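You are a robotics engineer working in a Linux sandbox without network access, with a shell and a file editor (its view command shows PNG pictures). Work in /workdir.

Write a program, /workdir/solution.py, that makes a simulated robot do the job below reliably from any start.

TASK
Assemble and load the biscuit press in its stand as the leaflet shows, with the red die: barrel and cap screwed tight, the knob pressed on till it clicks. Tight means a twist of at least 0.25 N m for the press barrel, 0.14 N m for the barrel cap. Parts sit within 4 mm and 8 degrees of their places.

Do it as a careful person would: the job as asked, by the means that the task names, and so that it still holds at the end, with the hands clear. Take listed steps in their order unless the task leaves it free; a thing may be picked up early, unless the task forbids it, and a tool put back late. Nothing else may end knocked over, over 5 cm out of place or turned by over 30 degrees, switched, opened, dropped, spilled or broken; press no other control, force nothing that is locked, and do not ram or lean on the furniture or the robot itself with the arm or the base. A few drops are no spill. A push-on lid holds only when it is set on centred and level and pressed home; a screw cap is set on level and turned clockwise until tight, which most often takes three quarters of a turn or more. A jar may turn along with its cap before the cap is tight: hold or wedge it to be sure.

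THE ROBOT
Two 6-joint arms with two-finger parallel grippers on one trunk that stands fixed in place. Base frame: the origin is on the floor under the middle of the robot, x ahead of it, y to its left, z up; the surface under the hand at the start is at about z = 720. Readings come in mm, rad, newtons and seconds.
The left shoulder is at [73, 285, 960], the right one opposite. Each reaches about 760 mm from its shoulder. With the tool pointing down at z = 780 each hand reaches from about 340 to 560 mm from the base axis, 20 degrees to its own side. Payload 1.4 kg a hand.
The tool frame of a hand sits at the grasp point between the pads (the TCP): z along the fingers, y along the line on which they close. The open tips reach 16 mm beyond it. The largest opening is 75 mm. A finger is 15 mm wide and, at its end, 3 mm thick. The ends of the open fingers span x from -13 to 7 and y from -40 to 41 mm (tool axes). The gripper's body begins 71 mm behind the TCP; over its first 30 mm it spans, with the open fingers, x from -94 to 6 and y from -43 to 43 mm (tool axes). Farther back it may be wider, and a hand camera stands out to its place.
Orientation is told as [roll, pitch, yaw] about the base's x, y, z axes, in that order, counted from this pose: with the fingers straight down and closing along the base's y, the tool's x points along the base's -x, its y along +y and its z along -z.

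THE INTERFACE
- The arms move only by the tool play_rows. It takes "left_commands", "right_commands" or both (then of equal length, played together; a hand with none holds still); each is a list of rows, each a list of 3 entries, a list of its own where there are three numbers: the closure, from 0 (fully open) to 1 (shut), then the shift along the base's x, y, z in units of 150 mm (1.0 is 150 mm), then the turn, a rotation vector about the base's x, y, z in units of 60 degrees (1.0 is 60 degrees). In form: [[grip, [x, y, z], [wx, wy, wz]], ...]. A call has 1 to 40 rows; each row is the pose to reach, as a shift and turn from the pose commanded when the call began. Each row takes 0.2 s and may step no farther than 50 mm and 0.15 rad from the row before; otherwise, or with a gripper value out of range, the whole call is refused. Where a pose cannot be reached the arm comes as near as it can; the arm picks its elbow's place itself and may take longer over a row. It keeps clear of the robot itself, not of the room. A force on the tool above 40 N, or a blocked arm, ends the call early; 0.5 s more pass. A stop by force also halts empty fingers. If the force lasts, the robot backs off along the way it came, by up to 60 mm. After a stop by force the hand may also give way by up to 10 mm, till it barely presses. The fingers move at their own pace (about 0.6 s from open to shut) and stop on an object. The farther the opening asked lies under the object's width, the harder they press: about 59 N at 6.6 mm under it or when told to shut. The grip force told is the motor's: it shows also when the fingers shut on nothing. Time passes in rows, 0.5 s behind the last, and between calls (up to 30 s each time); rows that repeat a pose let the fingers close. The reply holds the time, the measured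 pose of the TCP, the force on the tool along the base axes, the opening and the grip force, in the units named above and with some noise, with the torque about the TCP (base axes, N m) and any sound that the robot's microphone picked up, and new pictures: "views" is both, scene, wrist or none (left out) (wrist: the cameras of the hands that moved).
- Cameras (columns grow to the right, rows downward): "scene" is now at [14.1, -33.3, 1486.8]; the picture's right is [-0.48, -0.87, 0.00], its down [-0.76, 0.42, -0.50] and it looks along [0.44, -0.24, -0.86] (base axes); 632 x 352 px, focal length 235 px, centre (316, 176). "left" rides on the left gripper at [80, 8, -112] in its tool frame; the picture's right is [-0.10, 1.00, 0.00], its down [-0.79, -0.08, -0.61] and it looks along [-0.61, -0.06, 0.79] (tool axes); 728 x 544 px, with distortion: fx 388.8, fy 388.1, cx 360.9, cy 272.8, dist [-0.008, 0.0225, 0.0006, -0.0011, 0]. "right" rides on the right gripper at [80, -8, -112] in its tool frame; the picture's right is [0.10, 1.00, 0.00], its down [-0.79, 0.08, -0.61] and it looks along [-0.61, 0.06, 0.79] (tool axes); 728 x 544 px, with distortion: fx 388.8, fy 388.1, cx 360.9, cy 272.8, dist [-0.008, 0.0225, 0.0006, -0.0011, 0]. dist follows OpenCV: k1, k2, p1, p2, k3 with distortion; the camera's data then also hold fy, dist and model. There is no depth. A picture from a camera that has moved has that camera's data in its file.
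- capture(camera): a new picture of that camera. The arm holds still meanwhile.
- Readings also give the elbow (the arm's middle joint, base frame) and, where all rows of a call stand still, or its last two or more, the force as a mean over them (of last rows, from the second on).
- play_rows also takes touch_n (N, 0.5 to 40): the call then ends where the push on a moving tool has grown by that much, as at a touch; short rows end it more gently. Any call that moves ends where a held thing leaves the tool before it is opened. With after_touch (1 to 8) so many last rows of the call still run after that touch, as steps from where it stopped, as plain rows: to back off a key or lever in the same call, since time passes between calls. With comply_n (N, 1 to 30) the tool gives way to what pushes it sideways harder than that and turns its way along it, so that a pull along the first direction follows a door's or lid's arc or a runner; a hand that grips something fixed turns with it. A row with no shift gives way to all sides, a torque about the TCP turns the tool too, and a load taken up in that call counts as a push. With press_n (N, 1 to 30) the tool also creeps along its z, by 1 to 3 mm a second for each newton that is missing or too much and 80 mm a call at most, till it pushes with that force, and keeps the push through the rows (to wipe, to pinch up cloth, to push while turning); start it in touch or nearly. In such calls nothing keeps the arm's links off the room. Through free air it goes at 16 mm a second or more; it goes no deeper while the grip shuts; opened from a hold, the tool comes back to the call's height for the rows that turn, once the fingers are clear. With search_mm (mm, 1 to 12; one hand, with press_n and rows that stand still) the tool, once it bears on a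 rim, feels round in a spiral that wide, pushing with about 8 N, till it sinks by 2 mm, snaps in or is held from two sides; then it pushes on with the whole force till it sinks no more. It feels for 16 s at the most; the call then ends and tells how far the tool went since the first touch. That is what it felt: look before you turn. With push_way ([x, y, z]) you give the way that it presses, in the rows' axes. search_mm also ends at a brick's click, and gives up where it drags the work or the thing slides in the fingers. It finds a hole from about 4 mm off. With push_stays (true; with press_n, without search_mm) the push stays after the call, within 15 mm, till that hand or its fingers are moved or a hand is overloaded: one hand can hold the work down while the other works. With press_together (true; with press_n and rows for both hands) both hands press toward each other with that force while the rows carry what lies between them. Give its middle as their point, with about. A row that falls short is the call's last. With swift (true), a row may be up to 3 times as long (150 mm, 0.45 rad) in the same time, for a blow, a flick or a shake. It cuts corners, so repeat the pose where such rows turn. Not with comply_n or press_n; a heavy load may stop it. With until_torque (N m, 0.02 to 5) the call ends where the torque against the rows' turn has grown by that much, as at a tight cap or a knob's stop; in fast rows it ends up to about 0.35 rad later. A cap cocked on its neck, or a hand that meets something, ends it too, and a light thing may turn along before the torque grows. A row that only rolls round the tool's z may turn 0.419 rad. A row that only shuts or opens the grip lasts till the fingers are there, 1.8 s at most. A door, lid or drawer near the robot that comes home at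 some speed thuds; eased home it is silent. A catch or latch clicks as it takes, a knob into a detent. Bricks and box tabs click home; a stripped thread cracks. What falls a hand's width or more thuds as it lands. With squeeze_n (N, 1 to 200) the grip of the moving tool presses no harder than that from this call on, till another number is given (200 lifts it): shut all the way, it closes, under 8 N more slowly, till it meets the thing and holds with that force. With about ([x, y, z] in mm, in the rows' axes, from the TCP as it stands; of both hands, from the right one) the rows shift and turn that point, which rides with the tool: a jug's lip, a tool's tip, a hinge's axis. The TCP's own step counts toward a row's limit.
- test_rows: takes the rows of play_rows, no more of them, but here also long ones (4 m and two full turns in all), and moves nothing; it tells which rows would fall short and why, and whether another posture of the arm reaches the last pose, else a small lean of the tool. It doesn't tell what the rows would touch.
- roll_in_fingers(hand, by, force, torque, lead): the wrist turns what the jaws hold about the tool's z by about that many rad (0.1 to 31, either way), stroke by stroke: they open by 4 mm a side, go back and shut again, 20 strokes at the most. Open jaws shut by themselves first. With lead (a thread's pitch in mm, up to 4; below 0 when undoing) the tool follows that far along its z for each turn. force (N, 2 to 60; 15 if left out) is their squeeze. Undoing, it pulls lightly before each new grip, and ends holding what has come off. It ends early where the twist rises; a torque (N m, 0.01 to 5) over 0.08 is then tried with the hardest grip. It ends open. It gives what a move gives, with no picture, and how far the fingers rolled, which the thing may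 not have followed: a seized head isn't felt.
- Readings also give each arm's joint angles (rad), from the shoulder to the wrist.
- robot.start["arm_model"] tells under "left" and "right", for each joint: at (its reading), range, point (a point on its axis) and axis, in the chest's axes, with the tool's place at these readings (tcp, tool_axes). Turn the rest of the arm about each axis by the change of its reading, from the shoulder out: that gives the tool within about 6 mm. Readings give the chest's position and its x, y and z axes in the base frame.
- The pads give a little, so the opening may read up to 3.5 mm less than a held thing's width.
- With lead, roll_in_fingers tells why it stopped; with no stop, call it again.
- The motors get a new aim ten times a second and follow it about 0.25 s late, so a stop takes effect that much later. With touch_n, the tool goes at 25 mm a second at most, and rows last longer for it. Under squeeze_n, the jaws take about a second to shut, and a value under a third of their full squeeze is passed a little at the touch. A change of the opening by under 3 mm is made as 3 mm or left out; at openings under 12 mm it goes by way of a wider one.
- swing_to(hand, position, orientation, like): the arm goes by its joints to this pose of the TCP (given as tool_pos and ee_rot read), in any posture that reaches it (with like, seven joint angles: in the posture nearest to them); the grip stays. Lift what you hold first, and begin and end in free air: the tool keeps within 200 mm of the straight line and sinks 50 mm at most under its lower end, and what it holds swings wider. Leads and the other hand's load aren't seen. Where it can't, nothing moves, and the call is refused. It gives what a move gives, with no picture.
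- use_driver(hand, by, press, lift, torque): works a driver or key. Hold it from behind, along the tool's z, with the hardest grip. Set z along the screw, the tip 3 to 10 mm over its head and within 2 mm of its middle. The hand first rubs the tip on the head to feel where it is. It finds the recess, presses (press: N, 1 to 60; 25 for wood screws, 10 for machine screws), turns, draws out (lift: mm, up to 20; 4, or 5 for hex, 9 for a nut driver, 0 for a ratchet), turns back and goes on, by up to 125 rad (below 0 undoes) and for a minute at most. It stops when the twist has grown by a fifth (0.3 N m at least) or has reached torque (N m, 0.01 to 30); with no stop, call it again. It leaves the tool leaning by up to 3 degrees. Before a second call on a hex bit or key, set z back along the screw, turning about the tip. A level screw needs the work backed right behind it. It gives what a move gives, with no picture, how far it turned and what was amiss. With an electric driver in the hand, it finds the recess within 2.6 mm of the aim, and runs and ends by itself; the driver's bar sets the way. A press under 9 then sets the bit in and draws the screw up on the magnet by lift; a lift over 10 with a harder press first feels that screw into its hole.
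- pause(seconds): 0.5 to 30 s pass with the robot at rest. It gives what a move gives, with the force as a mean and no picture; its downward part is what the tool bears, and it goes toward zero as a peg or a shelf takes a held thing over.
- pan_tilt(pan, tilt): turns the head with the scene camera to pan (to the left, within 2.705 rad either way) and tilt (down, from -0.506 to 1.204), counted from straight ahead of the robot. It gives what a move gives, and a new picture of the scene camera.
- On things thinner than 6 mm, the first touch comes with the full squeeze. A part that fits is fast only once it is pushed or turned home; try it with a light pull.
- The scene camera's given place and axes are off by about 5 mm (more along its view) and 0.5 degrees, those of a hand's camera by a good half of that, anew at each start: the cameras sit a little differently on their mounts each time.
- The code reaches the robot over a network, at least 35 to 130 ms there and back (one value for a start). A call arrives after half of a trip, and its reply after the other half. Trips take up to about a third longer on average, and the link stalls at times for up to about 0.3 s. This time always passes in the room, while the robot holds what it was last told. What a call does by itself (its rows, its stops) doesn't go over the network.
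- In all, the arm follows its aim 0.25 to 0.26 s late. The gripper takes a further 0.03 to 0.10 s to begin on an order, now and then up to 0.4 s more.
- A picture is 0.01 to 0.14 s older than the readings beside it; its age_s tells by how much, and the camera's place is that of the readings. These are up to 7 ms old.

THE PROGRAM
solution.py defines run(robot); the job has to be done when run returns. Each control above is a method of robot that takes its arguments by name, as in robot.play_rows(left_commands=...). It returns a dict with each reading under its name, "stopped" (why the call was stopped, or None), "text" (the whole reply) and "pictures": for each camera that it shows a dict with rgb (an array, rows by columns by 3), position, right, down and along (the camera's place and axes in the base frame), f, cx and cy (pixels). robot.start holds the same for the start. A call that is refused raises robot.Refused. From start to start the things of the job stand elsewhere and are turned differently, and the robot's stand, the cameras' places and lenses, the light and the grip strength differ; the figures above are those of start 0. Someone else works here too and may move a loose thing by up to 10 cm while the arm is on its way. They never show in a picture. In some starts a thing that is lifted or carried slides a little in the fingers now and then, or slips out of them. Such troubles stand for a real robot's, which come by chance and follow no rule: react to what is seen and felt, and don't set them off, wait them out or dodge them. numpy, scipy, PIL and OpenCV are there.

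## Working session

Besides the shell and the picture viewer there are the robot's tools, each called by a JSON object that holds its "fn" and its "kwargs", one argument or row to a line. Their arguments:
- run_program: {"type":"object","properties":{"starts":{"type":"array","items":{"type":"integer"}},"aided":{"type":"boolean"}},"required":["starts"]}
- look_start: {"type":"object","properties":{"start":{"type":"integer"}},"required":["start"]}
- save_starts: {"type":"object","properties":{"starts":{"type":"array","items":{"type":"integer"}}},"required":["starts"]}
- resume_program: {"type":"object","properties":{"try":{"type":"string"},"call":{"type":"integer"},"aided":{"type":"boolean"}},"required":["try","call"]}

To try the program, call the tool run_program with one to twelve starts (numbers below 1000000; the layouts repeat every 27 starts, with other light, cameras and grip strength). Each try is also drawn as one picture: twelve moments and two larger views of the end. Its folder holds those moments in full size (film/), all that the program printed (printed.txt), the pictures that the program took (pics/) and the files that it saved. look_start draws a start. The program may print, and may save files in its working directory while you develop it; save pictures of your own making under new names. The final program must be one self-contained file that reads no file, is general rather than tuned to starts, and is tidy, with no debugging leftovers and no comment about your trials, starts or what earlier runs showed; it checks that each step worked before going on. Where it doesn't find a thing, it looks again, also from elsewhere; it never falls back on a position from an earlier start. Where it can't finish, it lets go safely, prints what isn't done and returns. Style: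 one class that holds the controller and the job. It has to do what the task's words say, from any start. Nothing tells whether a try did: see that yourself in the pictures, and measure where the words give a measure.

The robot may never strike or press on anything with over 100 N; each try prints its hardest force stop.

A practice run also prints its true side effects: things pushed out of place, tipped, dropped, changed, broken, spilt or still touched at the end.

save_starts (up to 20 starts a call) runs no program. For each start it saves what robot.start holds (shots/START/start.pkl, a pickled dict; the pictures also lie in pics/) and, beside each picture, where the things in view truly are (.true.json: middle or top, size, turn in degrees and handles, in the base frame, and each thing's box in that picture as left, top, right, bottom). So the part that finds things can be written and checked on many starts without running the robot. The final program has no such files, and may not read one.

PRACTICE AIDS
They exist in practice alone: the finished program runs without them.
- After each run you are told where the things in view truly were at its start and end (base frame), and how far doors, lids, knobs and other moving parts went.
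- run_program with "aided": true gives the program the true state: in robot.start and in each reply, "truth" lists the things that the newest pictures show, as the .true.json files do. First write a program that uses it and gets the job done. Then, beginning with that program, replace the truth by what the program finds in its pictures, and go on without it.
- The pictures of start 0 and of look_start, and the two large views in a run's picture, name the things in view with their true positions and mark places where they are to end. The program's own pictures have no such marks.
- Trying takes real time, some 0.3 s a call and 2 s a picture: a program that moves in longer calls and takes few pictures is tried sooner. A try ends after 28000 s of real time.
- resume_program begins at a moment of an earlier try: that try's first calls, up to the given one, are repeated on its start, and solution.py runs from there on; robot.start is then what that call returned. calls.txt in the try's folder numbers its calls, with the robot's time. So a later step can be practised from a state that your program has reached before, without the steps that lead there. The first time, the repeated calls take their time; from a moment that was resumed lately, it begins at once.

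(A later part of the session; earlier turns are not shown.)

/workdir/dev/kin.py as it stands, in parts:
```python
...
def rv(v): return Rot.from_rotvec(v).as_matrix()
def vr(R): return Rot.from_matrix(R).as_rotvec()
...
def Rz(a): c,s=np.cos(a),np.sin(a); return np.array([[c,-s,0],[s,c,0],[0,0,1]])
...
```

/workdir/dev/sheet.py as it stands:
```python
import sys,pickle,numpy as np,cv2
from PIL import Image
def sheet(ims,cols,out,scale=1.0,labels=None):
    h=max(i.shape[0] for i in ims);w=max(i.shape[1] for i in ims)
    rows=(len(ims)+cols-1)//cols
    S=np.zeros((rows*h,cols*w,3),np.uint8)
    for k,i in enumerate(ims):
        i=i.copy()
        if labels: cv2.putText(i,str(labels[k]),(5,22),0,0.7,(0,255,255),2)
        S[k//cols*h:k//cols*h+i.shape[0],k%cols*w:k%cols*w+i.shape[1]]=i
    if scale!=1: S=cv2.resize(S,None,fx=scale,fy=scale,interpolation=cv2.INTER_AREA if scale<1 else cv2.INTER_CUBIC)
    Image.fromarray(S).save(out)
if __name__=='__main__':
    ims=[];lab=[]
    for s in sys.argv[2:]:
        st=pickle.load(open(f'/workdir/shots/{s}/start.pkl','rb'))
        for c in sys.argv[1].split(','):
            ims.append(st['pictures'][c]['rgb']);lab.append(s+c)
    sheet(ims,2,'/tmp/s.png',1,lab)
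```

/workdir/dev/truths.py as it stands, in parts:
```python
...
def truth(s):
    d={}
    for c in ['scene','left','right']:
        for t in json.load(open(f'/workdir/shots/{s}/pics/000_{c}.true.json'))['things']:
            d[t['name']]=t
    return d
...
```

{"fn": "run_program", "kwargs": {
  "starts": [9,3,24],
  "aided": true
}}

```text
start 9: the program ran to its end; ended at 147 s after 58 calls; force stops 0; side effects: none; picture: runs/007_start9/film.png
truly, at the start (base frame, mm): press stand middle [284.0, -99.0, 744.0], turned -75.0 degrees; winged nose ring middle [456.0, 29.0, 742.0], turned -168.0 degrees; flower die middle [269.0, 323.0, 734.0], turned 71.0 degrees; dough log middle [476.0, -225.0, 765.0], turned -14.0 degrees; plunger middle [504.0, -114.0, 763.0], turned -14.0 degrees; press barrel middle [489.0, 165.0, 757.0], turned 150.0 degrees; barrel cap middle [316.0, -304.0, 739.0], turned 4.0 degrees; plunger knob middle [402.0, -292.0, 744.0], turned 53.0 degrees; white prep board middle [371.0, 12.0, 725.0], turned -91.0 degrees; clover die middle [380.0, 277.0, 734.0], turned -91.0 degrees; pasta roller crank middle [703.0, -245.0, 928.0], turned to -0.0 degrees (shut 0.0, open 360.0); ring die middle [460.0, 251.0, 734.0], turned -91.0 degrees; cooking apple middle [321.0, -524.0, 666.0], turned -8.0 degrees; cooking apple middle [435.0, -517.0, 666.0], turned 2.0 degrees
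truly, at the end (base frame, mm): press stand middle [284.0, -99.0, 744.0], turned -75.0 degrees; winged nose ring middle [456.0, 29.0, 742.0], turned -168.0 degrees; flower die middle [269.0, 323.0, 734.0], turned 71.0 degrees; dough log middle [476.0, -225.0, 765.0], turned -14.0 degrees; plunger middle [504.0, -114.0, 763.0], turned -14.0 degrees; press barrel middle [489.0, 165.0, 757.0], turned 150.0 degrees; barrel cap middle [316.0, -304.0, 739.0], turned 4.0 degrees; plunger knob middle [402.0, -292.0, 744.0], turned 53.0 degrees; sugared doughnut middle [378.0, -569.0, 888.0]; clover die middle [380.0, 277.0, 734.0], turned -91.0 degrees; ring die middle [460.0, 251.0, 734.0], turned -91.0 degrees; doughnut tray middle [425.0, -630.0, 878.0], turned -90.0 degrees; cooking apple middle [321.0, -524.0, 666.0], turned -8.0 degrees; sugared doughnut middle [380.0, -688.0, 888.0]; cooking apple middle [435.0, -517.0, 666.0], turned 2.0 degrees; sugared doughnut middle [471.0, -688.0, 888.0]
truly, parts that move: pasta roller crank turns from 0 (shut) to 360 (open) degrees: -0 at the start, -0 to -0 on the way, -0 at the end; cooking apple basket slides from 0 (shut) to 250 (open) mm: 0 at the start, 0 to 0 on the way, 0 at the end
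.3, 0.1, -0.4] M [0.02, 0.02, 0.01] w 75.0 0.1 real 2.5
 right t 85.2 p [ 308.2 -195.3  863.5] err [ 1.1  -0.2  -1.88] [-0.14 -0.42  0.17] F [1.9, 0.1, 0.5] M [0.03, 0.0, -0.03] w 75.0 0.1 real 2.4
 right t 90.2 p [ 252.4 -129.9  849.7] err [ 0.49 -1.31 -0.92] [-0.66  0.21  0.28] F [0.2, 0.8, 0.7] M [-0.02, 0.0, 0.04] w 75.0 0.1 real 4.0
 right t 94.0 p [ 252.8 -137.6  852.8] err [ 0.05 -0.16  0.36] [ 0.3   0.22 -0.27] F [0.4, -1.3, 0.0] M [0.01, -0.02, 0.03] w 75.0 0.0 real 3.1
 right t 96.5 p [ 376.6 -159.5  907.4] err [-0.15  2.52  0.29] [ 0.35  0.07 -0.03] F [-0.4, -0.9, -0.1] M [0.0, -0.01, 0.01] w 75.0 0.1 real 2.3
 right t 98.3 p [ 269.8 -167.5  860.7] err [ 1.42  2.68 -3.09] [-0.21  0.23  0.08] F [1.0, 0.8, -0.6] M [0.02, 0.05, 0.0] w 75.0 0.0 real 1.8
 right t 101.5 p [ 273.  -116.8  882.8] err [1.78 0.29 0.07] [-0.07 -0.34  0.32] F [-1.3, -0.7, -0.1] M [-0.01, -0.01, 0.04] w 75.0 0.1 real 2.7
 right t 104.5 p [298.2 -72.9 842.5] err [-1.04 -0.88 -0.29] [-0.21  0.45  0.29] F [0.1, 0.5, 0.4] M [-0.02, -0.04, 0.02] w 75.0 0.1 real 2.6
 right t 106.7 p [ 269.3 -162.   916.9] err [-1.23  0.8  -2.18] [-0.18  0.37 -0.15] F [-0.2, 0.4, -1.3] M [0.01, -0.04, -0.03] w 75.0 0.1 real 2.0
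 right t 112.1 p [ 299.3 -146.6  920.3] err [0.24 0.01 0.96] [ 0.08  0.42 -0.24] F [1.4, 1.1, 0.3] M [0.06, 0.03, -0.04] w 75.0 0.0 real 4.1
 right t 113.7 p [ 338.6 -177.3  902.7] err [ 0.84  1.53 -0.75] [ 0.33 -0.01  0.25] F [-0.8, -0.2, -0.2] M [0.03, 0.01, 0.07] w 75.0 0.0 real 1.8
 right t 115.2 p [ 289.  -162.6  913.6] err [ 0.33  0.21 -1.61] [-0.17  0.47 -0.  ] F [0.6, 0.5, -0.4] M [0.0, 0.03, 0.0] w 75.0 0.1 real 1.5
 right t 117.0 p [ 297.  -155.2  871.9] err [-2.23 -1.2  -1.52] [-0.45  0.1   0.04] F [-0.8, -0.1, 0.3] M [-0.03, 0.02, 0.0] w 75.0 0.1 real 1.9
 right t 119.0 p [ 257.6 -102.4  883.2] err [ 0.98 -0.81  0.42] [-0.2   0.33  0.14] F [0.6, -0.1, 0.0] M [-0.01, 0.01, 0.02] w 75.0 0.0 real 2.0
 right t 121.0 p [ 309.  -130.2  857.8] err [ 0.75 -0.5  -0.66] [-0.25 -0.42  0.29] F [-0.7, -0.6, 0.5] M [0.03, -0.05, 0.0] w 75.0 0.1 real 2.1
 right t 124.6 p [270.  -44.  870.2] err [ 0.51 -0.2   1.93] [ 0.39 -0.09  0.01] F [0.5, -1.7, -0.1] M [0.03, 0.01, 0.02] w 75.0 0.1 real 3.2
 right t 127.9 p [270.2 -19.4 887.9] err [ 0.78 -0.21 -2.29] [-0.42 -0.1   0.25] F [1.1, 2.1, 0.0] M [-0.02, -0.03, 0.07] w 75.0 0.1 real 2.8
 right t 130.1 p [ 310.  -136.7  838.8] err [ 1.05 -1.06  1.15] [-0.15 -0.29 -0.19] F [-0.5, 0.8, -0.3] M [-0.01, 0.04, -0.02] w 75.0 0.0 real 2.1

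start 3: the program ran to its end; ended at 167 s after 58 calls; force stops 0; side effects: none; picture: runs/007_start3/film.png
truly, at the start (base frame, mm): press stand middle [419.0, -108.0, 744.0], turned -92.0 degrees; winged nose ring middle [374.0, 34.0, 742.0], turned -125.0 degrees; flower die middle [345.0, 208.0, 734.0], turned 113.0 degrees; dough log middle [429.0, -336.0, 765.0], turned -103.0 degrees; plunger middle [348.0, -222.0, 763.0], turned -124.0 degrees; press barrel middle [532.0, -6.0, 757.0], turned 60.0 degrees; barrel cap middle [525.0, -241.0, 739.0], turned 9.0 degrees; plunger knob middle [551.0, -126.0, 744.0], turned -156.0 degrees; clover die middle [452.0, 156.0, 734.0], turned -92.0 degrees; ring die middle [531.0, 129.0, 734.0], turned -92.0 degrees; white prep board middle [439.0, -109.0, 725.0], turned -92.0 degrees; pasta roller crank middle [753.0, -345.0, 928.0], turned to -0.0 degrees (shut 0.0, open 360.0); cooking apple middle [371.0, -624.0, 666.0], turned -8.0 degrees; biscuit press leaflet middle [766.0, -27.0, 1005.0], turned -88.0 degrees
truly, at the end (base frame, mm): press stand middle [419.0, -108.0, 744.0], turned -92.0 degrees; winged nose ring middle [374.0, 34.0, 742.0], turned -125.0 degrees; flower die middle [345.0, 208.0, 734.0], turned 113.0 degrees; dough log middle [429.0, -336.0, 765.0], turned -103.0 degrees; plunger middle [348.0, -222.0, 763.0], turned -124.0 degrees; press barrel middle [532.0, -6.0, 757.0], turned 60.0 degrees; barrel cap middle [525.0, -241.0, 739.0], turned 9.0 degrees; plunger knob middle [551.0, -126.0, 744.0], turned -156.0 degrees; clover die middle [452.0, 156.0, 734.0], turned -92.0 degrees; sugared doughnut middle [428.0, -669.0, 888.0]; white prep board middle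 [439.0, -109.0, 725.0], turned -92.0 degrees; sugared doughnut middle [520.0, -671.0, 888.0]; cooking apple middle [371.0, -624.0, 666.0], turned -8.0 degrees; ring die middle [531.0, 129.0, 734.0], turned -92.0 degrees
truly, parts that move: pasta roller crank turns from 0 (shut) to 360 (open) degrees: -0 at the start, -0 to -0 on the way, -0 at the end
[1.1, -0.4, -0.2] M [0.03, -0.02, -0.01] w 75.0 0.1 real 3.4
 right t 100.4 p [ 353.9 -190.8  839. ] err [-0.08  0.08 -0.3 ] [-0.37 -0.03 -0.26] F [1.1, 0.1, -0.9] M [0.0, 0.02, 0.0] w 75.0 0.0 real 3.7
 right t 103.2 p [ 375.8 -118.   838.7] err [ 0.74 -1.16  1.35] [-0.04 -0.42 -0.2 ] F [-0.4, -0.9, -0.1] M [0.02, -0.03, 0.02] w 75.0 0.1 real 2.5
 right t 105.3 p [342.  -49.5 894.5] err [0.4  0.14 0.48] [ 0.44 -0.24  0.03] F [-0.5, -0.8, -0.3] M [0.0, 0.02, 0.0] w 75.0 0.0 real 2.0
 right t 109.8 p [ 375.3 -215.3  853.3] err [-1.62 -0.16 -1.2 ] [-0.35  0.24  0.02] F [0.3, 0.0, -0.4] M [0.01, 0.0, 0.0] w 75.0 0.0 real 3.3
 right t 112.0 p [ 359.1 -117.1  915.6] err [ 1.03 -0.94  0.56] [ 0.27 -0.17 -0.1 ] F [1.6, 1.4, -0.4] M [0.03, -0.01, -0.02] w 75.0 0.0 real 2.0
 right t 114.8 p [ 351.7 -257.6  890.7] err [-0.3   0.96 -0.4 ] [-0.21  0.36 -0.18] F [1.1, 0.2, 0.6] M [0.0, 0.05, -0.01] w 75.0 0.0 real 2.8
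 right t 116.6 p [ 392.2 -165.6  837.9] err [-2.55 -1.66  0.95] [-0.05  0.07 -0.04] F [-1.2, 0.1, -0.1] M [-0.04, 0.05, 0.01] w 75.0 0.1 real 2.1
 right t 121.2 p [354.8 -89.9 919.8] err [ 0.17 -0.18  0.48] [ 0.26 -0.35  0.  ] F [-1.5, -0.5, -0.6] M [0.03, -0.01, -0.01] w 75.0 0.1 real 3.6
 right t 124.4 p [ 317.6 -146.1  848.5] err [-0.41  0.84 -0.1 ] [-0.12  0.39 -0.15] F [2.1, 0.7, 0.2] M [0.03, 0.02, -0.03] w 75.0 0.0 real 2.7
 right t 127.4 p [ 401.1 -147.2  880.6] err [0.71 0.01 0.93] [ 0.2  -0.34 -0.07] F [-0.8, -1.0, 0.3] M [0.01, -0.01, 0.01] w 75.0 0.0 real 2.8
 right t 130.2 p [334.1 -86.2 889.3] err [-0.25  0.97  0.12] [ 0.28 -0.1  -0.02] F [0.5, -0.3, -1.2] M [0.05, -0.02, -0.02] w 75.0 0.2 real 2.4
 right t 132.6 p [ 349.9 -130.7  871.2] err [ 0.04 -0.68 -1.51] [-0.89  0.19  0.34] F [-0.6, 0.1, -0.5] M [-0.06, 0.0, -0.03] w 75.0 0.0 real 2.3
 right t 134.8 p [334.1 -97.9 864. ] err [-0.6  -0.6  -1.28] [0.11 0.75 0.1 ] F [0.6, 0.3, 0.3] M [0.01, 0.02, 0.01] w 75.0 0.1 real 2.4
 right t 140.2 p [442.6 -91.6 915. ] err [ 1.66 -1.93  1.  ] [ 0.21 -0.68 -0.1 ] F [-1.4, -1.0, -0.6] M [-0.01, -0.03, -0.02] w 75.0 0.0 real 4.0
 right t 142.2 p [ 449.1 -180.   890.7] err [-1.49  0.32 -2.38] [-0.16  0.67  0.28] F [0.4, -0.5, -0.3] M [0.02, 0.01, -0.03] w 75.0 0.2 real 2.1
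 right t 147.3 p [341.1 -51.8 894. ] err [ 0.28 -1.73 -1.19] [-0.4   0.46 -0.06] F [1.4, 0.5, 0.2] M [-0.04, 0.01, 0.03] w 75.0 0.1 real 3.7
 right t 151.1 p [ 270.8 -165.6  874. ] err [-0.71 -0.27 -0.27] [-0.21  0.32 -0.33] F [0.9, 1.3, -0.8] M [0.03, 0.03, 0.0] w 75.0 0.1 real 2.9

start 24: the program ran to its end; ended at 184 s after 58 calls; force stops 0; side effects: none; picture: runs/007_start24/film.png
truly, at the start (base frame, mm): press stand middle [461.0, -52.0, 744.0], turned -68.0 degrees; winged nose ring middle [573.0, 132.0, 742.0], turned -153.0 degrees; flower die middle [357.0, 80.0, 734.0], turned -84.0 degrees; dough log middle [582.0, -136.0, 765.0], turned -123.0 degrees; plunger middle [520.0, -284.0, 763.0], turned -118.0 degrees; press barrel middle [339.0, 304.0, 757.0], turned -83.0 degrees; barrel cap middle [337.0, -270.0, 739.0], turned -73.0 degrees; plunger knob middle [328.0, -124.0, 744.0], turned 170.0 degrees; white prep board middle [471.0, 39.0, 725.0], turned -91.0 degrees; sugared doughnut middle [478.0, -519.0, 888.0]; clover die middle [482.0, 304.0, 734.0], turned -91.0 degrees; cooking apple middle [421.0, -474.0, 666.0], turned -8.0 degrees; ring die middle [561.0, 277.0, 734.0], turned -91.0 degrees; sugared doughnut middle [570.0, -521.0, 888.0]; doughnut tray middle [525.0, -580.0, 878.0], turned -90.0 degrees; cooking apple middle [535.0, -467.0, 666.0], turned 2.0 degrees
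truly, at the end (base frame, mm): press stand middle [461.0, -52.0, 744.0], turned -68.0 degrees; winged nose ring middle [573.0, 132.0, 742.0], turned -153.0 degrees; flower die middle [357.0, 80.0, 734.0], turned -84.0 degrees; dough log middle [582.0, -136.0, 765.0], turned -123.0 degrees; plunger middle [520.0, -284.0, 763.0], turned -118.0 degrees; press barrel middle [339.0, 304.0, 757.0], turned -83.0 degrees; barrel cap middle [337.0, -270.0, 739.0], turned -73.0 degrees; plunger knob middle [328.0, -124.0, 744.0], turned 170.0 degrees; sugared doughnut middle [478.0, -519.0, 888.0]; clover die middle [482.0, 304.0, 734.0], turned -91.0 degrees; sugared doughnut middle [570.0, -521.0, 888.0]; doughnut tray middle [525.0, -580.0, 878.0], turned -90.0 degrees; cooking apple middle [421.0, -474.0, 666.0], turned -8.0 degrees; sugared doughnut middle [480.0, -638.0, 888.0]; ring die middle [561.0, 277.0, 734.0], turned -91.0 degrees; cooking apple middle [429.0, -567.0, 666.0], turned -29.0 degrees
truly, parts that move: pasta roller crank turns from 0 (shut) to 360 (open) degrees: -0 at the start, -0 to -0 on the way, -0 at the end; cooking apple basket slides from 0 (shut) to 250 (open) mm: 0 at the start, 0 to 0 on the way, 0 at the end
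64  0.14] F [-1.5, -1.7, -0.7] M [0.0, 0.0, 0.0] w 74.9 0.0 real 4.2
 right t 103.3 p [ 399.8 -120.7  856.6] err [-0.38 -0.64 -0.89] [-0.43  0.32 -0.09] F [0.7, 0.5, 0.6] M [-0.01, 0.01, -0.01] w 74.9 0.0 real 4.3
 right t 108.1 p [434.2 -38.4 842.1] err [0.35 1.25 1.87] [-0.04 -0.49  0.37] F [-2.4, -2.1, 0.9] M [-0.03, 0.02, 0.02] w 74.9 0.1 real 3.8
 right t 112.7 p [440.9 -78.6 896.4] err [-0.58 -1.28 -3.38] [-0.2   0.5  -0.35] F [-0.7, -0.8, -0.3] M [0.02, -0.02, 0.03] w 74.9 0.1 real 3.7
 right t 114.7 p [ 497.  -116.6  879.4] err [-0.39  0.89  2.12] [-0.03 -0.27 -0.05] F [-1.1, -0.4, -0.8] M [-0.05, -0.01, 0.03] w 74.9 0.1 real 2.0
 right t 121.2 p [454.1  14.9 873. ] err [ 0.2  -0.94  1.42] [0.19 0.   0.16] F [-0.3, -0.4, 0.1] M [0.0, 0.01, 0.02] w 74.9 0.1 real 4.4
 right t 127.6 p [435.6 -45.6 850.9] err [1.75 0.07 3.1 ] [ 0.21 -0.18 -0.33] F [4.7, 4.3, -0.2] M [-0.03, 0.04, -0.03] w 74.9 0.0 real 4.9
 right t 131.7 p [418.7 -61.7 840.4] err [-0.08 -0.82 -2.92] [-0.54  0.26  0.34] F [1.5, 0.7, -0.4] M [0.0, 0.01, -0.01] w 74.9 0.0 real 3.2
 right t 135.7 p [ 505.9 -133.9  914.6] err [-0.19  0.76 -0.44] [-0.11 -0.14  0.  ] F [-2.0, 0.1, -0.5] M [0.01, 0.01, 0.02] w 74.9 0.1 real 3.1
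 right t 140.1 p [395.8 -61.2 896.1] err [1.43 0.11 2.3 ] [ 0.6  -0.34  0.09] F [-0.4, -0.8, 1.6] M [0.02, 0.02, -0.02] w 74.9 0.1 real 3.4
 right t 142.3 p [367.7 -79.7 901.4] err [ 0.47 -0.15 -2.19] [-0.13  0.45 -0.17] F [1.6, 1.7, -0.1] M [0.01, 0.02, -0.02] w 74.9 0.0 real 2.2
 right t 146.0 p [451.7 -29.1 838.5] err [ 0.66 -0.75  1.6 ] [ 0.23 -0.4   0.6 ] F [-2.0, -1.6, -0.6] M [-0.01, -0.03, 0.0] w 74.9 0.0 real 3.1
 right t 151.6 p [ 469.1 -104.   835.7] err [-1.45 -0.1  -3.21] [-0.33  0.45 -0.18] F [1.0, 1.0, -0.5] M [-0.01, 0.02, -0.01] w 74.9 0.0 real 4.2
 right t 154.4 p [ 504.9 -152.   857.2] err [0.14 0.72 1.83] [-0.07 -0.43  0.37] F [-2.4, -0.9, -0.6] M [-0.02, -0.02, -0.02] w 74.9 0.1 real 2.7
 right t 157.2 p [ 476.4 -128.7  889.2] err [-0.69 -0.86 -2.57] [ 0.06  0.75 -0.43] F [1.0, -0.1, 0.1] M [0.03, 0.02, 0.0] w 74.9 0.1 real 2.5
 right t 159.5 p [ 426.3 -144.3  868.8] err [-0.05 -1.09 -2.01] [-0.4   0.26  0.03] F [0.7, 0.2, -0.4] M [-0.02, 0.01, 0.0] w 74.9 0.2 real 2.3
 right t 161.1 p [ 330.6 -154.6  846. ] err [ 1.53 -2.13 -0.65] [-0.03  0.46  0.  ] F [0.9, 0.7, -0.4] M [-0.04, 0.02, 0.01] w 74.9 0.0 real 1.9
 right t 165.7 p [452.8 -41.1 865.9] err [0.44 0.13 1.66] [-0.04 -0.4   0.46] F [-2.0, -0.8, 0.7] M [-0.01, 0.02, 0.01] w 74.9 0.0 real 3.4
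```

```bash
ls /workdir/runs
```

```text
003_start4
004_start18
005_start18
006_start18
007_start24
007_start3
007_start9
```

```bash
cd /workdir
cat > dev/logs.py <<'E'
import pickle,glob,sys,numpy as np
sys.path.insert(0,'/workdir/dev')
from sheet import sheet
def rundir(n,s='*'): return sorted(glob.glob(f'/workdir/runs/{int(n):03d}_start{s}'))[0]
def load(n,s='*'): return pickle.load(open(rundir(n,s)+'/log.pkl','rb'))
def pics(L):
    out=[]
    for i,(name,k,r,c) in enumerate(L):
        for cam,p in (r.get('pictures') or {}).items(): out.append((i,cam,p,r))
    return out
E
python3 - <<'E'
import numpy as np,cv2
np.set_printoptions(precision=1,suppress=True)
def px(p): p=np.array(p,float);return np.c_[260+370-p[:,0]/1.95,5+290-p[:,1]/1.95]-0.5
K=np.array([[388.8,0,360.9],[0,388.1,272.8],[0,0,1]]);D=np.array([-0.008,0.0225,0.0006,-0.0011,0])
ok,r,t=cv2.solvePnP(np.array([[-74.5,-54.5,0],[74.5,-54.5,0],[74.5,54.5,0],[-74.5,54.5,0]]),px([(10,375),(660,545),(702,102),(218,10)]),K,D,flags=cv2.SOLVEPNP_IPPE)
R=cv2.Rodrigues(r)[0];C=(-R.T@t).ravel();print(C)
for z in [10,12,14]:
  u=cv2.undistortPoints(px([(138,295),(197,183),(245,192),(292,328),(384,357),(526,253),(578,265),(555,395),(466,97),(604,123),(585,218),(533,208)])[:,None],K,D)[:,0]
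  d=np.c_[u,np.ones(len(u))]@R;print((C+d*((z-C[2])/d[:,2])[:,None])[:,:2].ravel())
E
```

```text
[ 41.9 -68.3 188. ]
[-50.3 -33.4 -49.8  -4.7 -37.2  -4.3 -13.3 -32.7   8.8 -34.1  34.6  -4.
  47.4  -4.1  47.3 -33.6   9.5  35.3  47.6  35.8  47.1   8.   33.9   7.7]
[-49.2 -33.8 -48.8  -5.4 -36.3  -5.  -12.7 -33.1   9.2 -34.5  34.7  -4.7
  47.3  -4.8  47.2 -33.9   9.9  34.1  47.6  34.7  47.    7.1  34.    6.8]
[-48.2 -34.2 -47.8  -6.1 -35.4  -5.7 -12.  -33.5   9.6 -34.9  34.8  -5.4
  47.2  -5.6  47.2 -34.3  10.2  32.9  47.5  33.5  46.9   6.3  34.1   6. ]
```

```bash
cd /workdir; cat > dev/vis.py <<'E'
import numpy as np,cv2
from types import SimpleNamespace as NS
from kin import *
cv2.setNumThreads(1)
def T_(R=np.eye(3),p=(0,0,0)):
    T=np.eye(4);T[:3,:3]=R;T[:3,3]=p;return T
def inv(T): return T_(T[:3,:3].T,-T[:3,:3].T@T[:3,3])
def ap(T,P): return P@T[:3,:3].T+T[:3,3]
def ex(d): return T_(rv(d[3:]),d[:3])
def lg(T): return np.r_[T[:3,3],vr(T[:3,:3])]
def mkview(pic):
    im=cv2.GaussianBlur(pic['rgb'].astype(np.float32),(0,0),0.7)
    gx=cv2.Sobel(im,-1,1,0,scale=1/8);gy=cv2.Sobel(im,-1,0,1,scale=1/8)
    R=Rot.from_matrix(np.array([pic['right'],pic['down'],pic['along']]).T).as_matrix()
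    v=NS(rgb=pic['rgb'],im=im,gx=gx,gy=gy,T=T_(R,pic['position']),f=np.array([pic['f'],pic.get('fy',pic['f'])]),c=np.array([pic['cx'],pic['cy']]),k=np.array(pic.get('dist',np.zeros(5)),float))
    v.free=np.ones(im.shape[:2],np.uint8)
    return v
def proj(v,P):
    z=np.maximum(P[...,2],1e-3);x=P[...,0]/z;y=P[...,1]/z;r=np.minimum(x*x+y*y,3);k=v.k
    s=1+r*(k[0]+r*(k[1]+r*k[4]))
    return np.stack([x*s+2*k[2]*x*y+k[3]*(r+2*x*x),y*s+k[2]*(r+2*y*y)+2*k[3]*x*y],-1)*v.f+v.c
def shape(circles=(),walls=(),lines=(),tubes=(),prisms=()):
    sh=NS(circles=list(circles),walls=list(walls),lines=[(np.array(a,float),np.array(b,float)) for a,b in lines],tubes=list(tubes),hulls=[])
    for poly,z0,z1 in prisms:
        q=np.array(poly,float);e=np.roll(q,-1,0)-q;n=np.c_[e[:,1],-e[:,0]];n/=np.linalg.norm(n,axis=1)[:,None]
        n*=np.sign(((q-q.mean(0))*n).sum(1))[:,None]
        sh.hulls.append((np.r_[np.c_[n,np.zeros(len(n))],[[0,0,1],[0,0,-1]]],np.r_[(n*q).sum(1),z1,-z0]))
    return sh
def prism_lines(poly,z0,z1,top=True,bottom=True,up=True):
    L=[]
    for a,b in zip(poly,list(poly[1:])+[poly[0]]):
        if top:L.append(((*a,z1),(*b,z1)))
        if bottom:L.append(((*a,z0),(*b,z0)))
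        if up:L.append(((*a,z0),(*a,z1)))
    return L
def hidden(sh,P,eye,eps=0.25):
    D=eye-P;out=np.zeros(len(P),bool)
    with np.errstate(all='ignore'):
        a=(D[:,:2]**2).sum(1)+1e-12;b=(P[:,:2]*D[:,:2]).sum(1);c=(P[:,:2]**2).sum(1)
        for ri,ro,z0,z1 in sh.tubes:
            t0=(z0+eps-P[:,2])/D[:,2];t1=(z1-eps-P[:,2])/D[:,2]
            ta=np.maximum(np.minimum(t0,t1),0);tb=np.minimum(np.maximum(t0,t1),1);tm=np.clip(-b/a,ta,tb)
            r2=lambda t:a*t*t+2*b*t+c
            out|=(ta<tb)&(r2(tm)<(ro-eps)**2)&(np.maximum(r2(ta),r2(tb))>((ri+eps)**2 if ri else -1))
        for N,d in sh.hulls:
            k=D@N.T;t=(d-eps-P@N.T)/k
            out|=np.maximum(np.where(k<0,t,0).max(1),0)<np.minimum(np.where(k>=0,t,1).min(1),1)
    return out
def edges(sh,eye,step=3.0,counts=None):
    P=[];Tn=[];I=[];C=[]
    def cnt(L):
        n=counts[len(C)] if counts else max(1,int(L/step));C.append(n);return n
    for r,z in sh.circles:
        n=cnt(2*np.pi*r);a=(np.arange(n)+.5)*2*np.pi/n
        P.append(np.c_[r*np.cos(a),r*np.sin(a),np.full(n,z)]);Tn.append(np.c_[-np.sin(a),np.cos(a),np.zeros(n)])
    L=list(sh.lines);d=np.hypot(eye[0],eye[1]);az=np.arctan2(eye[1],eye[0])
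    for r,z0,z1 in sh.walls:
        for s in (1,-1):
            a=az+s*np.arccos(min(1,r/d));x,y=r*np.cos(a),r*np.sin(a);L.append((np.array([x,y,z0]),np.array([x,y,z1])))
    for a,b in L:
        l=np.linalg.norm(b-a);n=cnt(l);P.append(a+np.outer((np.arange(n)+.5)/n,b-a));Tn.append(np.tile((b-a)/l,(n,1)))
    return np.vstack(P),np.vstack(Tn),np.repeat(np.arange(len(C)),C),C
def inside(v,uv,z):
    h,w=v.free.shape;ok=(z>20)&(uv[:,0]>2)&(uv[:,0]<w-3)&(uv[:,1]>2)&(uv[:,1]<h-3)
    i=np.where(ok[:,None],uv,0).round().astype(int);return ok&(v.free[i[:,1],i[:,0]]>0)
def normals(v,Pc,Tc):
    uv=proj(v,Pc);t=proj(v,Pc+0.1*Tc)-uv;t/=np.linalg.norm(t,axis=-1,keepdims=True)+1e-12
    return uv,np.stack([-t[...,1],t[...,0]],-1)
def peaks(v,uv,n,reach,keep=3):
    s=np.arange(-reach-1,reach+1.01,0.5,dtype=np.float32)
    X=(uv[:,None]+s[None,:,None]*n[:,None]).astype(np.float32)
    gx=cv2.remap(v.gx,X,None,cv2.INTER_LINEAR);gy=cv2.remap(v.gy,X,None,cv2.INTER_LINEAR)
    nx=n[:,0,None,None];ny=n[:,1,None,None]
    g=np.sqrt(((gx*nx+gy*ny)**2).mean(2));t=np.sqrt(((gy*nx-gx*ny)**2).mean(2))
    m=g[:,1:-1];pk=(m>g[:,:-2])&(m>=g[:,2:])&(t[:,1:-1]<0.5*m+0.3)
    off=s[1:-1]+0.25*(g[:,:-2]-g[:,2:])/np.minimum(g[:,:-2]-2*m+g[:,2:],-1e-6)
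    m=np.where(pk,m,0);i=np.argsort(-m,1)[:,:keep]
    return np.take_along_axis(np.where(pk,off,0),i,1),np.take_along_axis(m,i,1)
def orient(v,blur):
    if not hasattr(v,'o'):
        a=(v.gx**2).mean(2);b=(v.gy**2).mean(2);c=(v.gx*v.gy).mean(2);e=a+b
        w=1/(e+9+cv2.GaussianBlur(e,(0,0),3));v.o=np.dstack([(a-b)*w,2*c*w])*v.free[...,None]
    return cv2.GaussianBlur(v.o,(0,0),blur) if blur else v.o
def shift_scores(O,uv,n,R):
    Op=cv2.copyMakeBorder(O,R+1,R+1,R+1,R+1,cv2.BORDER_CONSTANT);S=np.zeros((2*R+1,2*R+1),np.float32)
    for (x,y),(a,b) in zip(uv.round().astype(int)+1,n):
        w=Op[y:y+2*R+1,x:x+2*R+1];S+=w[...,0]*np.float32(a*a-b*b)+w[...,1]*np.float32(2*a*b)
    return S
def visible(v,sh,Tco,step=3,others=()):
    eye=inv(Tco)[:3,3];P,Tn,I,C=edges(sh,eye,step);Pc=ap(Tco,P);uv,n=normals(v,Pc,Tn@Tco[:3,:3].T)
    ok=inside(v,uv,Pc[:,2])&~hidden(sh,P,eye)
    for s2,T2 in others:
        Ti=inv(T2);ok&=~hidden(s2,ap(Ti,Pc),Ti[:3,3])
    return NS(P=P[ok],Pc=Pc[ok],uv=uv[ok],n=n[ok],I=I[ok],ok=ok,C=C)
def draw(im,uv,col=(0,255,0),k=1):
    for u in uv: cv2.circle(im,tuple(((u+.5)*k*16-8).round().astype(int)),8,col,-1,cv2.LINE_AA,4)
def crude_mask(v,h):
    for poly in ([(0,544),(0,400),(85,395),(250,195),(285,215),(285,395),(435,385),(435,205),(470,195),(700,395),(728,400),(728,544)],):
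        cv2.fillPoly(v.free,[np.array(poly)],0)
def stand_shape(g):
    hb,xo,yo,ys,xi,xs,bx,by,zt=g
    blocks=[[(sx*xo,sy*ys),(sx*xo,sy*yo),(sx*xi,sy*yo),(sx*xs,sy*ys)] for sx in(1,-1) for sy in(1,-1)]
    base=[(bx,by),(-bx,by),(-bx,-by),(bx,-by)]
    L=prism_lines(base,0.5,zt,up=False)
    for b in blocks:L+=prism_lines(b,hb,28,up=False)
    return shape(lines=L,prisms=[(base,0.5,zt)]+[(b,hb,28) for b in blocks])
G0=[16,48,34,5.5,11,35,74.5,54.5,15.5]
def rect_shape(x,y,z0,z1):
    b=[(x,y),(-x,y),(-x,-y),(x,-y)];return shape(lines=prism_lines(b,z0,z1,bottom=False,up=False),prisms=[(b,z0,z1)])
def jac_cam(v,Pc,n):
    "d(n.uv)/d(motion of points in camera frame: shift, turn about camera)"
    z=Pc[:,2];g=np.c_[n*v.f/z[:,None],-(n*v.f*Pc[:,:2]).sum(1)/z**2];return g
def pick(off,mag,r,sig):
    "offsets of candidates relative to the current model; returns residual, weight"
    d=off-r[:,None];w=np.minimum(1,mag/8)*(mag>1.2)/(1+(d/sig)**2)**2
    i=w.argmax(1)[:,None];return np.take_along_axis(d,i,1)[:,0],np.take_along_axis(w,i,1)[:,0]
def fit_cam(v,items,Tc,sp=10,sr=0.08,sched=((8,4),(5,2),(3,1),(2,0.7))):
    T0=Tc.copy();W=np.diag([sp**-2]*3+[sr**-2]*3)
    for reach,sig in sched:
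        E=[visible(v,sh,inv(Tc)@To,3,[(s2,inv(Tc)@T2) for s2,T2 in items if s2 is not sh]) for sh,To in items]
        Pw=np.vstack([ap(To,e.P) for e,(sh,To) in zip(E,items)]);uv=np.vstack([e.uv for e in E]);n=np.vstack([e.n for e in E])
        off,mag=peaks(v,uv,n,reach)
        for it in range(4):
            Pc=ap(inv(Tc),Pw);r=((proj(v,Pc)-uv)*n).sum(1);d,w=pick(off,mag,r,sig)
            g=jac_cam(v,Pc,n);Jm=-np.c_[g,np.cross(Pc,g)];H=Jm.T@(Jm*w[:,None])+W
            Tc=Tc@ex(np.linalg.solve(H,Jm.T@(w*d)-W@lg(inv(T0)@Tc)))
    return Tc,np.mean((abs(d)<1)&(w>0)),np.linalg.inv(H)
def coarse_cam(v,sh,To,Tc,R=50,rolls=np.radians(np.arange(-7,7.1,1.4)),zs=(0,)):
    O=orient(v,1.5);best=(-1e9,Tc)
    for a in rolls:
      for z in zs:
        c=ap(inv(Tc),To[:3,3]);T1=Tc@ex(np.r_[c/np.linalg.norm(c)*z,c/np.linalg.norm(c)*a]);e=visible(v,sh,inv(T1)@To,5)
        if len(e.P)<10: continue
        S=shift_scores(O,e.uv,e.n,R);j,i=np.unravel_index(S.argmax(),S.shape)
        if S.max()>best[0]:
            m=e.uv.mean(0);r0=np.r_[(m-v.c)/v.f,1];r1=np.r_[(m+[i-R,j-R]-v.c)/v.f,1];w=np.cross(r1,r0)/np.linalg.norm(r0)/np.linalg.norm(r1)
            best=(S.max(),T1@ex(np.r_[0,0,0,w]))
    return best[1]
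E
cat > dev/cal1.py <<'E'
import sys;sys.path.insert(0,'/workdir/dev')
from logs import *;from vis import *;from truths import truth
np.set_printoptions(precision=2,suppress=True,linewidth=200)
out={}
for s in [9,3,24]:
    t=truth(s)['press stand'];To=T_(Rz(np.radians(t['yaw'])),[*t['centre'][:2],730]);sh=stand_shape(G0);ims=[];res=[]
    for i,h,p,r in pics(load(7,s))[3:]:
        if h=='scene' or r[h+'_tool_pos'][2]<833 and abs(r[h+'_ee_rot'][1])<0.03: continue
        v=mkview(p);crude_mask(v,h)
        Tc=coarse_cam(v,sh,To,v.T,zs=(-8,0,8));Tc,q,C=fit_cam(v,[(sh,To)],Tc)
        res.append((i,h,Tc,q));
        if s==24:print(i,h,'%.2f'%q,Tc[:3,3]-v.T[:3,3],np.degrees(vr(Tc[:3,:3]@v.T[:3,:3].T)),np.sqrt(np.diag(C))*[1,1,1,57,57,57])
        im=v.rgb.copy();draw(im,visible(v,sh,inv(Tc)@To).uv);ims.append(im[:420])
    out[s]=res;print([round(r[3],2) for r in res])
pickle.dump(out,open('/tmp/cal1.pkl','wb'));sheet(ims[::7],2,'/tmp/s.png')
E
time python3 dev/cal1.py
```

```text
[np.float64(0.69), np.float64(0.74), np.float64(0.72), np.float64(0.91), np.float64(0.74), np.float64(0.74), np.float64(0.77), np.float64(0.8), np.float64(0.81), np.float64(0.73), np.float64(0.71), np.float64(0.76), np.float64(0.78), np.float64(0.8), np.float64(0.72), np.float64(0.83), np.float64(0.76), np.float64(0.8), np.float64(0.78), np.float64(0.76), np.float64(0.73), np.float64(0.81), np.float64(0.76), np.float64(0.8), np.float64(0.78), np.float64(0.79), np.float64(0.77), np.float64(0.82), np.float64(0.7), np.float64(0.8), np.float64(0.75), np.float64(0.76), np.float64(0.89), np.float64(0.83), np.float64(0.79), np.float64(0.75), np.float64(0.75), np.float64(0.81), np.float64(0.85), np.float64(0.82)]
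[np.float64(0.84), np.float64(0.73), np.float64(0.71), np.float64(0.82), np.float64(0.88), np.float64(0.83), np.float64(0.75), np.float64(0.77), np.float64(0.78), np.float64(0.84), np.float64(0.84), np.float64(0.74), np.float64(0.79), np.float64(0.79), np.float64(0.74), np.float64(0.82), np.float64(0.79), np.float64(0.87), np.float64(0.75), np.float64(0.88), np.float64(0.74), np.float64(0.82), np.float64(0.82), np.float64(0.88), np.float64(0.7), np.float64(0.83), np.float64(0.76), np.float64(0.77), np.float64(0.9), np.float64(0.84), np.float64(0.87), np.float64(0.79), np.float64(0.76), np.float64(0.74), np.float64(0.79), np.float64(0.9), np.float64(0.79), np.float64(0.87), np.float64(0.87), np.float64(0.82)]
2 left 0.77 [-6.29  1.93  0.2 ] [-1.15 -0.47  1.2 ] [1.22 0.8  0.4  0.14 0.22 0.13]
3 left 0.82 [-4.76  2.02  1.8 ] [-0.78  0.24  1.44] [0.58 0.66 0.21 0.14 0.11 0.1 ]
4 left 0.82 [-6.55  2.82 -3.72] [-1.06 -0.94  1.37] [0.88 0.94 0.47 0.16 0.16 0.11]
5 left 0.68 [-9.48 -1.14 -1.02] [-0.32 -0.72  1.43] [1.59 1.26 1.05 0.18 0.25 0.14]
6 left 0.78 [-2.46  3.37  3.75] [-0.48 -0.99  0.82] [1.36 1.77 0.81 0.28 0.23 0.16]
7 left 0.86 [-1.68  7.25 -4.41] [-1.53 -0.44  1.4 ] [1.37 0.97 0.36 0.17 0.23 0.16]
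8 left 0.69 [2.48 4.69 8.14] [0.03 0.27 1.24] [1.3  1.61 0.6  0.28 0.24 0.12]
9 left 0.80 [-1.42  3.6   5.52] [ 0.46 -0.11  1.74] [1.58 1.38 0.62 0.26 0.27 0.19]
10 left 0.84 [-8.37  1.3  -3.27] [-0.53 -1.24  1.24] [1.28 1.46 0.67 0.25 0.23 0.14]
11 left 0.79 [-6.68  2.69 -0.78] [-0.27 -0.74  1.99] [0.82 0.55 0.21 0.12 0.16 0.13]
12 left 0.87 [-7.41 -7.06 -2.47] [ 0.39 -1.02  1.55] [1.6  1.05 0.33 0.2  0.3  0.14]
13 left 0.71 [-0.31  1.19 -2.78] [-0.67  0.11  1.24] [1.86 1.51 0.45 0.27 0.31 0.16]
14 left 0.76 [ 6.76 12.16 -1.88] [-2.37  1.31  1.58] [1.19 1.64 0.49 0.33 0.22 0.16]
15 left 0.71 [-7.83  0.32 -0.88] [-0.61 -0.56  1.35] [1.4  1.11 0.88 0.17 0.24 0.14]
16 left 0.80 [-7.79 -0.73 -1.27] [-0.11 -1.03  1.99] [1.34 1.43 0.44 0.23 0.22 0.15]
17 left 0.74 [-5.88 -3.48  3.08] [0.03 0.08 1.93] [0.8  0.76 0.21 0.16 0.16 0.12]
18 left 0.79 [-7.52 -5.86 -5.03] [ 0.39 -1.85  1.67] [1.32 0.87 0.28 0.19 0.26 0.13]
19 left 0.77 [-3.15  1.86  7.85] [ 1.22 -1.77  1.29] [1.17 1.1  0.33 0.23 0.24 0.16]
20 left 0.72 [-1.95  5.95  7.73] [-0.11 -0.27  0.96] [0.94 1.14 0.64 0.2  0.17 0.19]
21 left 0.77 [-4.64 -0.88  2.48] [-0.06 -0.06  1.67] [1.23 1.3  0.33 0.24 0.22 0.17]
30 right 0.87 [-0.2  -3.77  7.98] [0.93 1.17 0.42] [0.91 1.06 0.29 0.2  0.17 0.13]
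31 right 0.72 [-1.36 -4.18  5.79] [ 0.45 -0.35  0.2 ] [1.17 0.86 0.61 0.16 0.22 0.15]
32 right 0.77 [-0.42 -1.16  3.17] [ 0.37  0.53 -0.05] [1.08 0.84 0.28 0.17 0.21 0.15]
33 right 0.77 [-2.38 -2.94 -0.09] [ 0.7  -0.33  0.52] [0.7  0.84 0.31 0.16 0.14 0.1 ]
34 right 0.77 [-3.84  1.53 -0.73] [-0.24 -0.7  -0.25] [0.83 0.83 0.23 0.19 0.19 0.13]
35 right 0.77 [-3.98 -1.64 -1.35] [ 0.39 -0.44 -0.09] [1.25 1.19 0.3  0.23 0.23 0.15]
36 right 0.70 [-7.37 -5.82  4.79] [ 0.74 -1.3  -0.97] [1.2  0.84 0.35 0.15 0.21 0.18]
37 right 0.90 [-4.14 -1.19 -1.54] [ 0.18 -0.32  0.4 ] [1.03 0.74 0.27 0.15 0.19 0.17]
38 right 0.80 [ 1.03 -2.86 -2.66] [ 0.55  0.51 -0.  ] [1.08 0.84 0.26 0.2  0.24 0.12]
39 right 0.82 [-3.62 -3.67  0.54] [ 0.44 -0.41  0.51] [0.8  0.49 0.18 0.12 0.17 0.1 ]
40 right 0.86 [-0.41 -4.67 -3.44] [1.65 0.04 0.25] [1.29 1.06 0.33 0.18 0.2  0.17]
41 right 0.87 [-3.29 -3.83 -2.25] [ 1.05 -0.63 -0.21] [2.25 1.04 0.35 0.19 0.42 0.13]
42 right 0.94 [-5.53 -4.24 -4.19] [ 1.09 -0.8  -0.02] [1.18 1.16 0.37 0.21 0.2  0.11]
43 right 0.79 [2.22 3.3  6.19] [-0.15  1.6   0.1 ] [0.83 0.76 0.19 0.18 0.18 0.13]
44 right 0.73 [-0.11 -4.97  7.96] [-0.33 -0.37  0.3 ] [0.95 0.65 0.28 0.14 0.21 0.13]
45 right 0.61 [ 0.89 -0.07 10.32] [-1.21  0.61  0.08] [0.75 1.43 0.44 0.3  0.15 0.11]
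46 right 0.77 [ 0.37 -2.98  5.49] [0.07 0.2  0.13] [1.52 0.98 0.4  0.18 0.27 0.17]
47 right 0.85 [-2.82 -3.09  0.53] [ 0.62 -0.45  0.38] [0.79 0.87 0.36 0.16 0.15 0.1 ]
48 right 0.89 [-3.49 -4.44  4.5 ] [0.09 0.31 0.34] [0.89 1.2  0.52 0.19 0.16 0.09]
49 right 0.80 [-2.23 -3.15  1.7 ] [ 0.78 -0.11  0.42] [0.84 0.99 0.24 0.22 0.18 0.1 ]
51 right 0.84 [-2.41 -4.67  0.67] [ 0.85 -0.22 -0.13] [1.31 0.82 0.42 0.18 0.29 0.12]
[np.float64(0.77), np.float64(0.82), np.float64(0.82), np.float64(0.68), np.float64(0.78), np.float64(0.86), np.float64(0.69), np.float64(0.8), np.float64(0.84), np.float64(0.79), np.float64(0.87), np.float64(0.71), np.float64(0.76), np.float64(0.71), np.float64(0.8), np.float64(0.74), np.float64(0.79), np.float64(0.77), np.float64(0.72), np.float64(0.77), np.float64(0.87), np.float64(0.72), np.float64(0.77), np.float64(0.77), np.float64(0.77), np.float64(0.77), np.float64(0.7), np.float64(0.9), np.float64(0.8), np.float64(0.82), np.float64(0.86), np.float64(0.87), np.float64(0.94), np.float64(0.79), np.float64(0.73), np.float64(0.61), np.float64(0.77), np.float64(0.85), np.float64(0.89), np.float64(0.8), np.float64(0.84)]
real	0m24.101s
user	0m24.033s
sys	0m0.183s
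```

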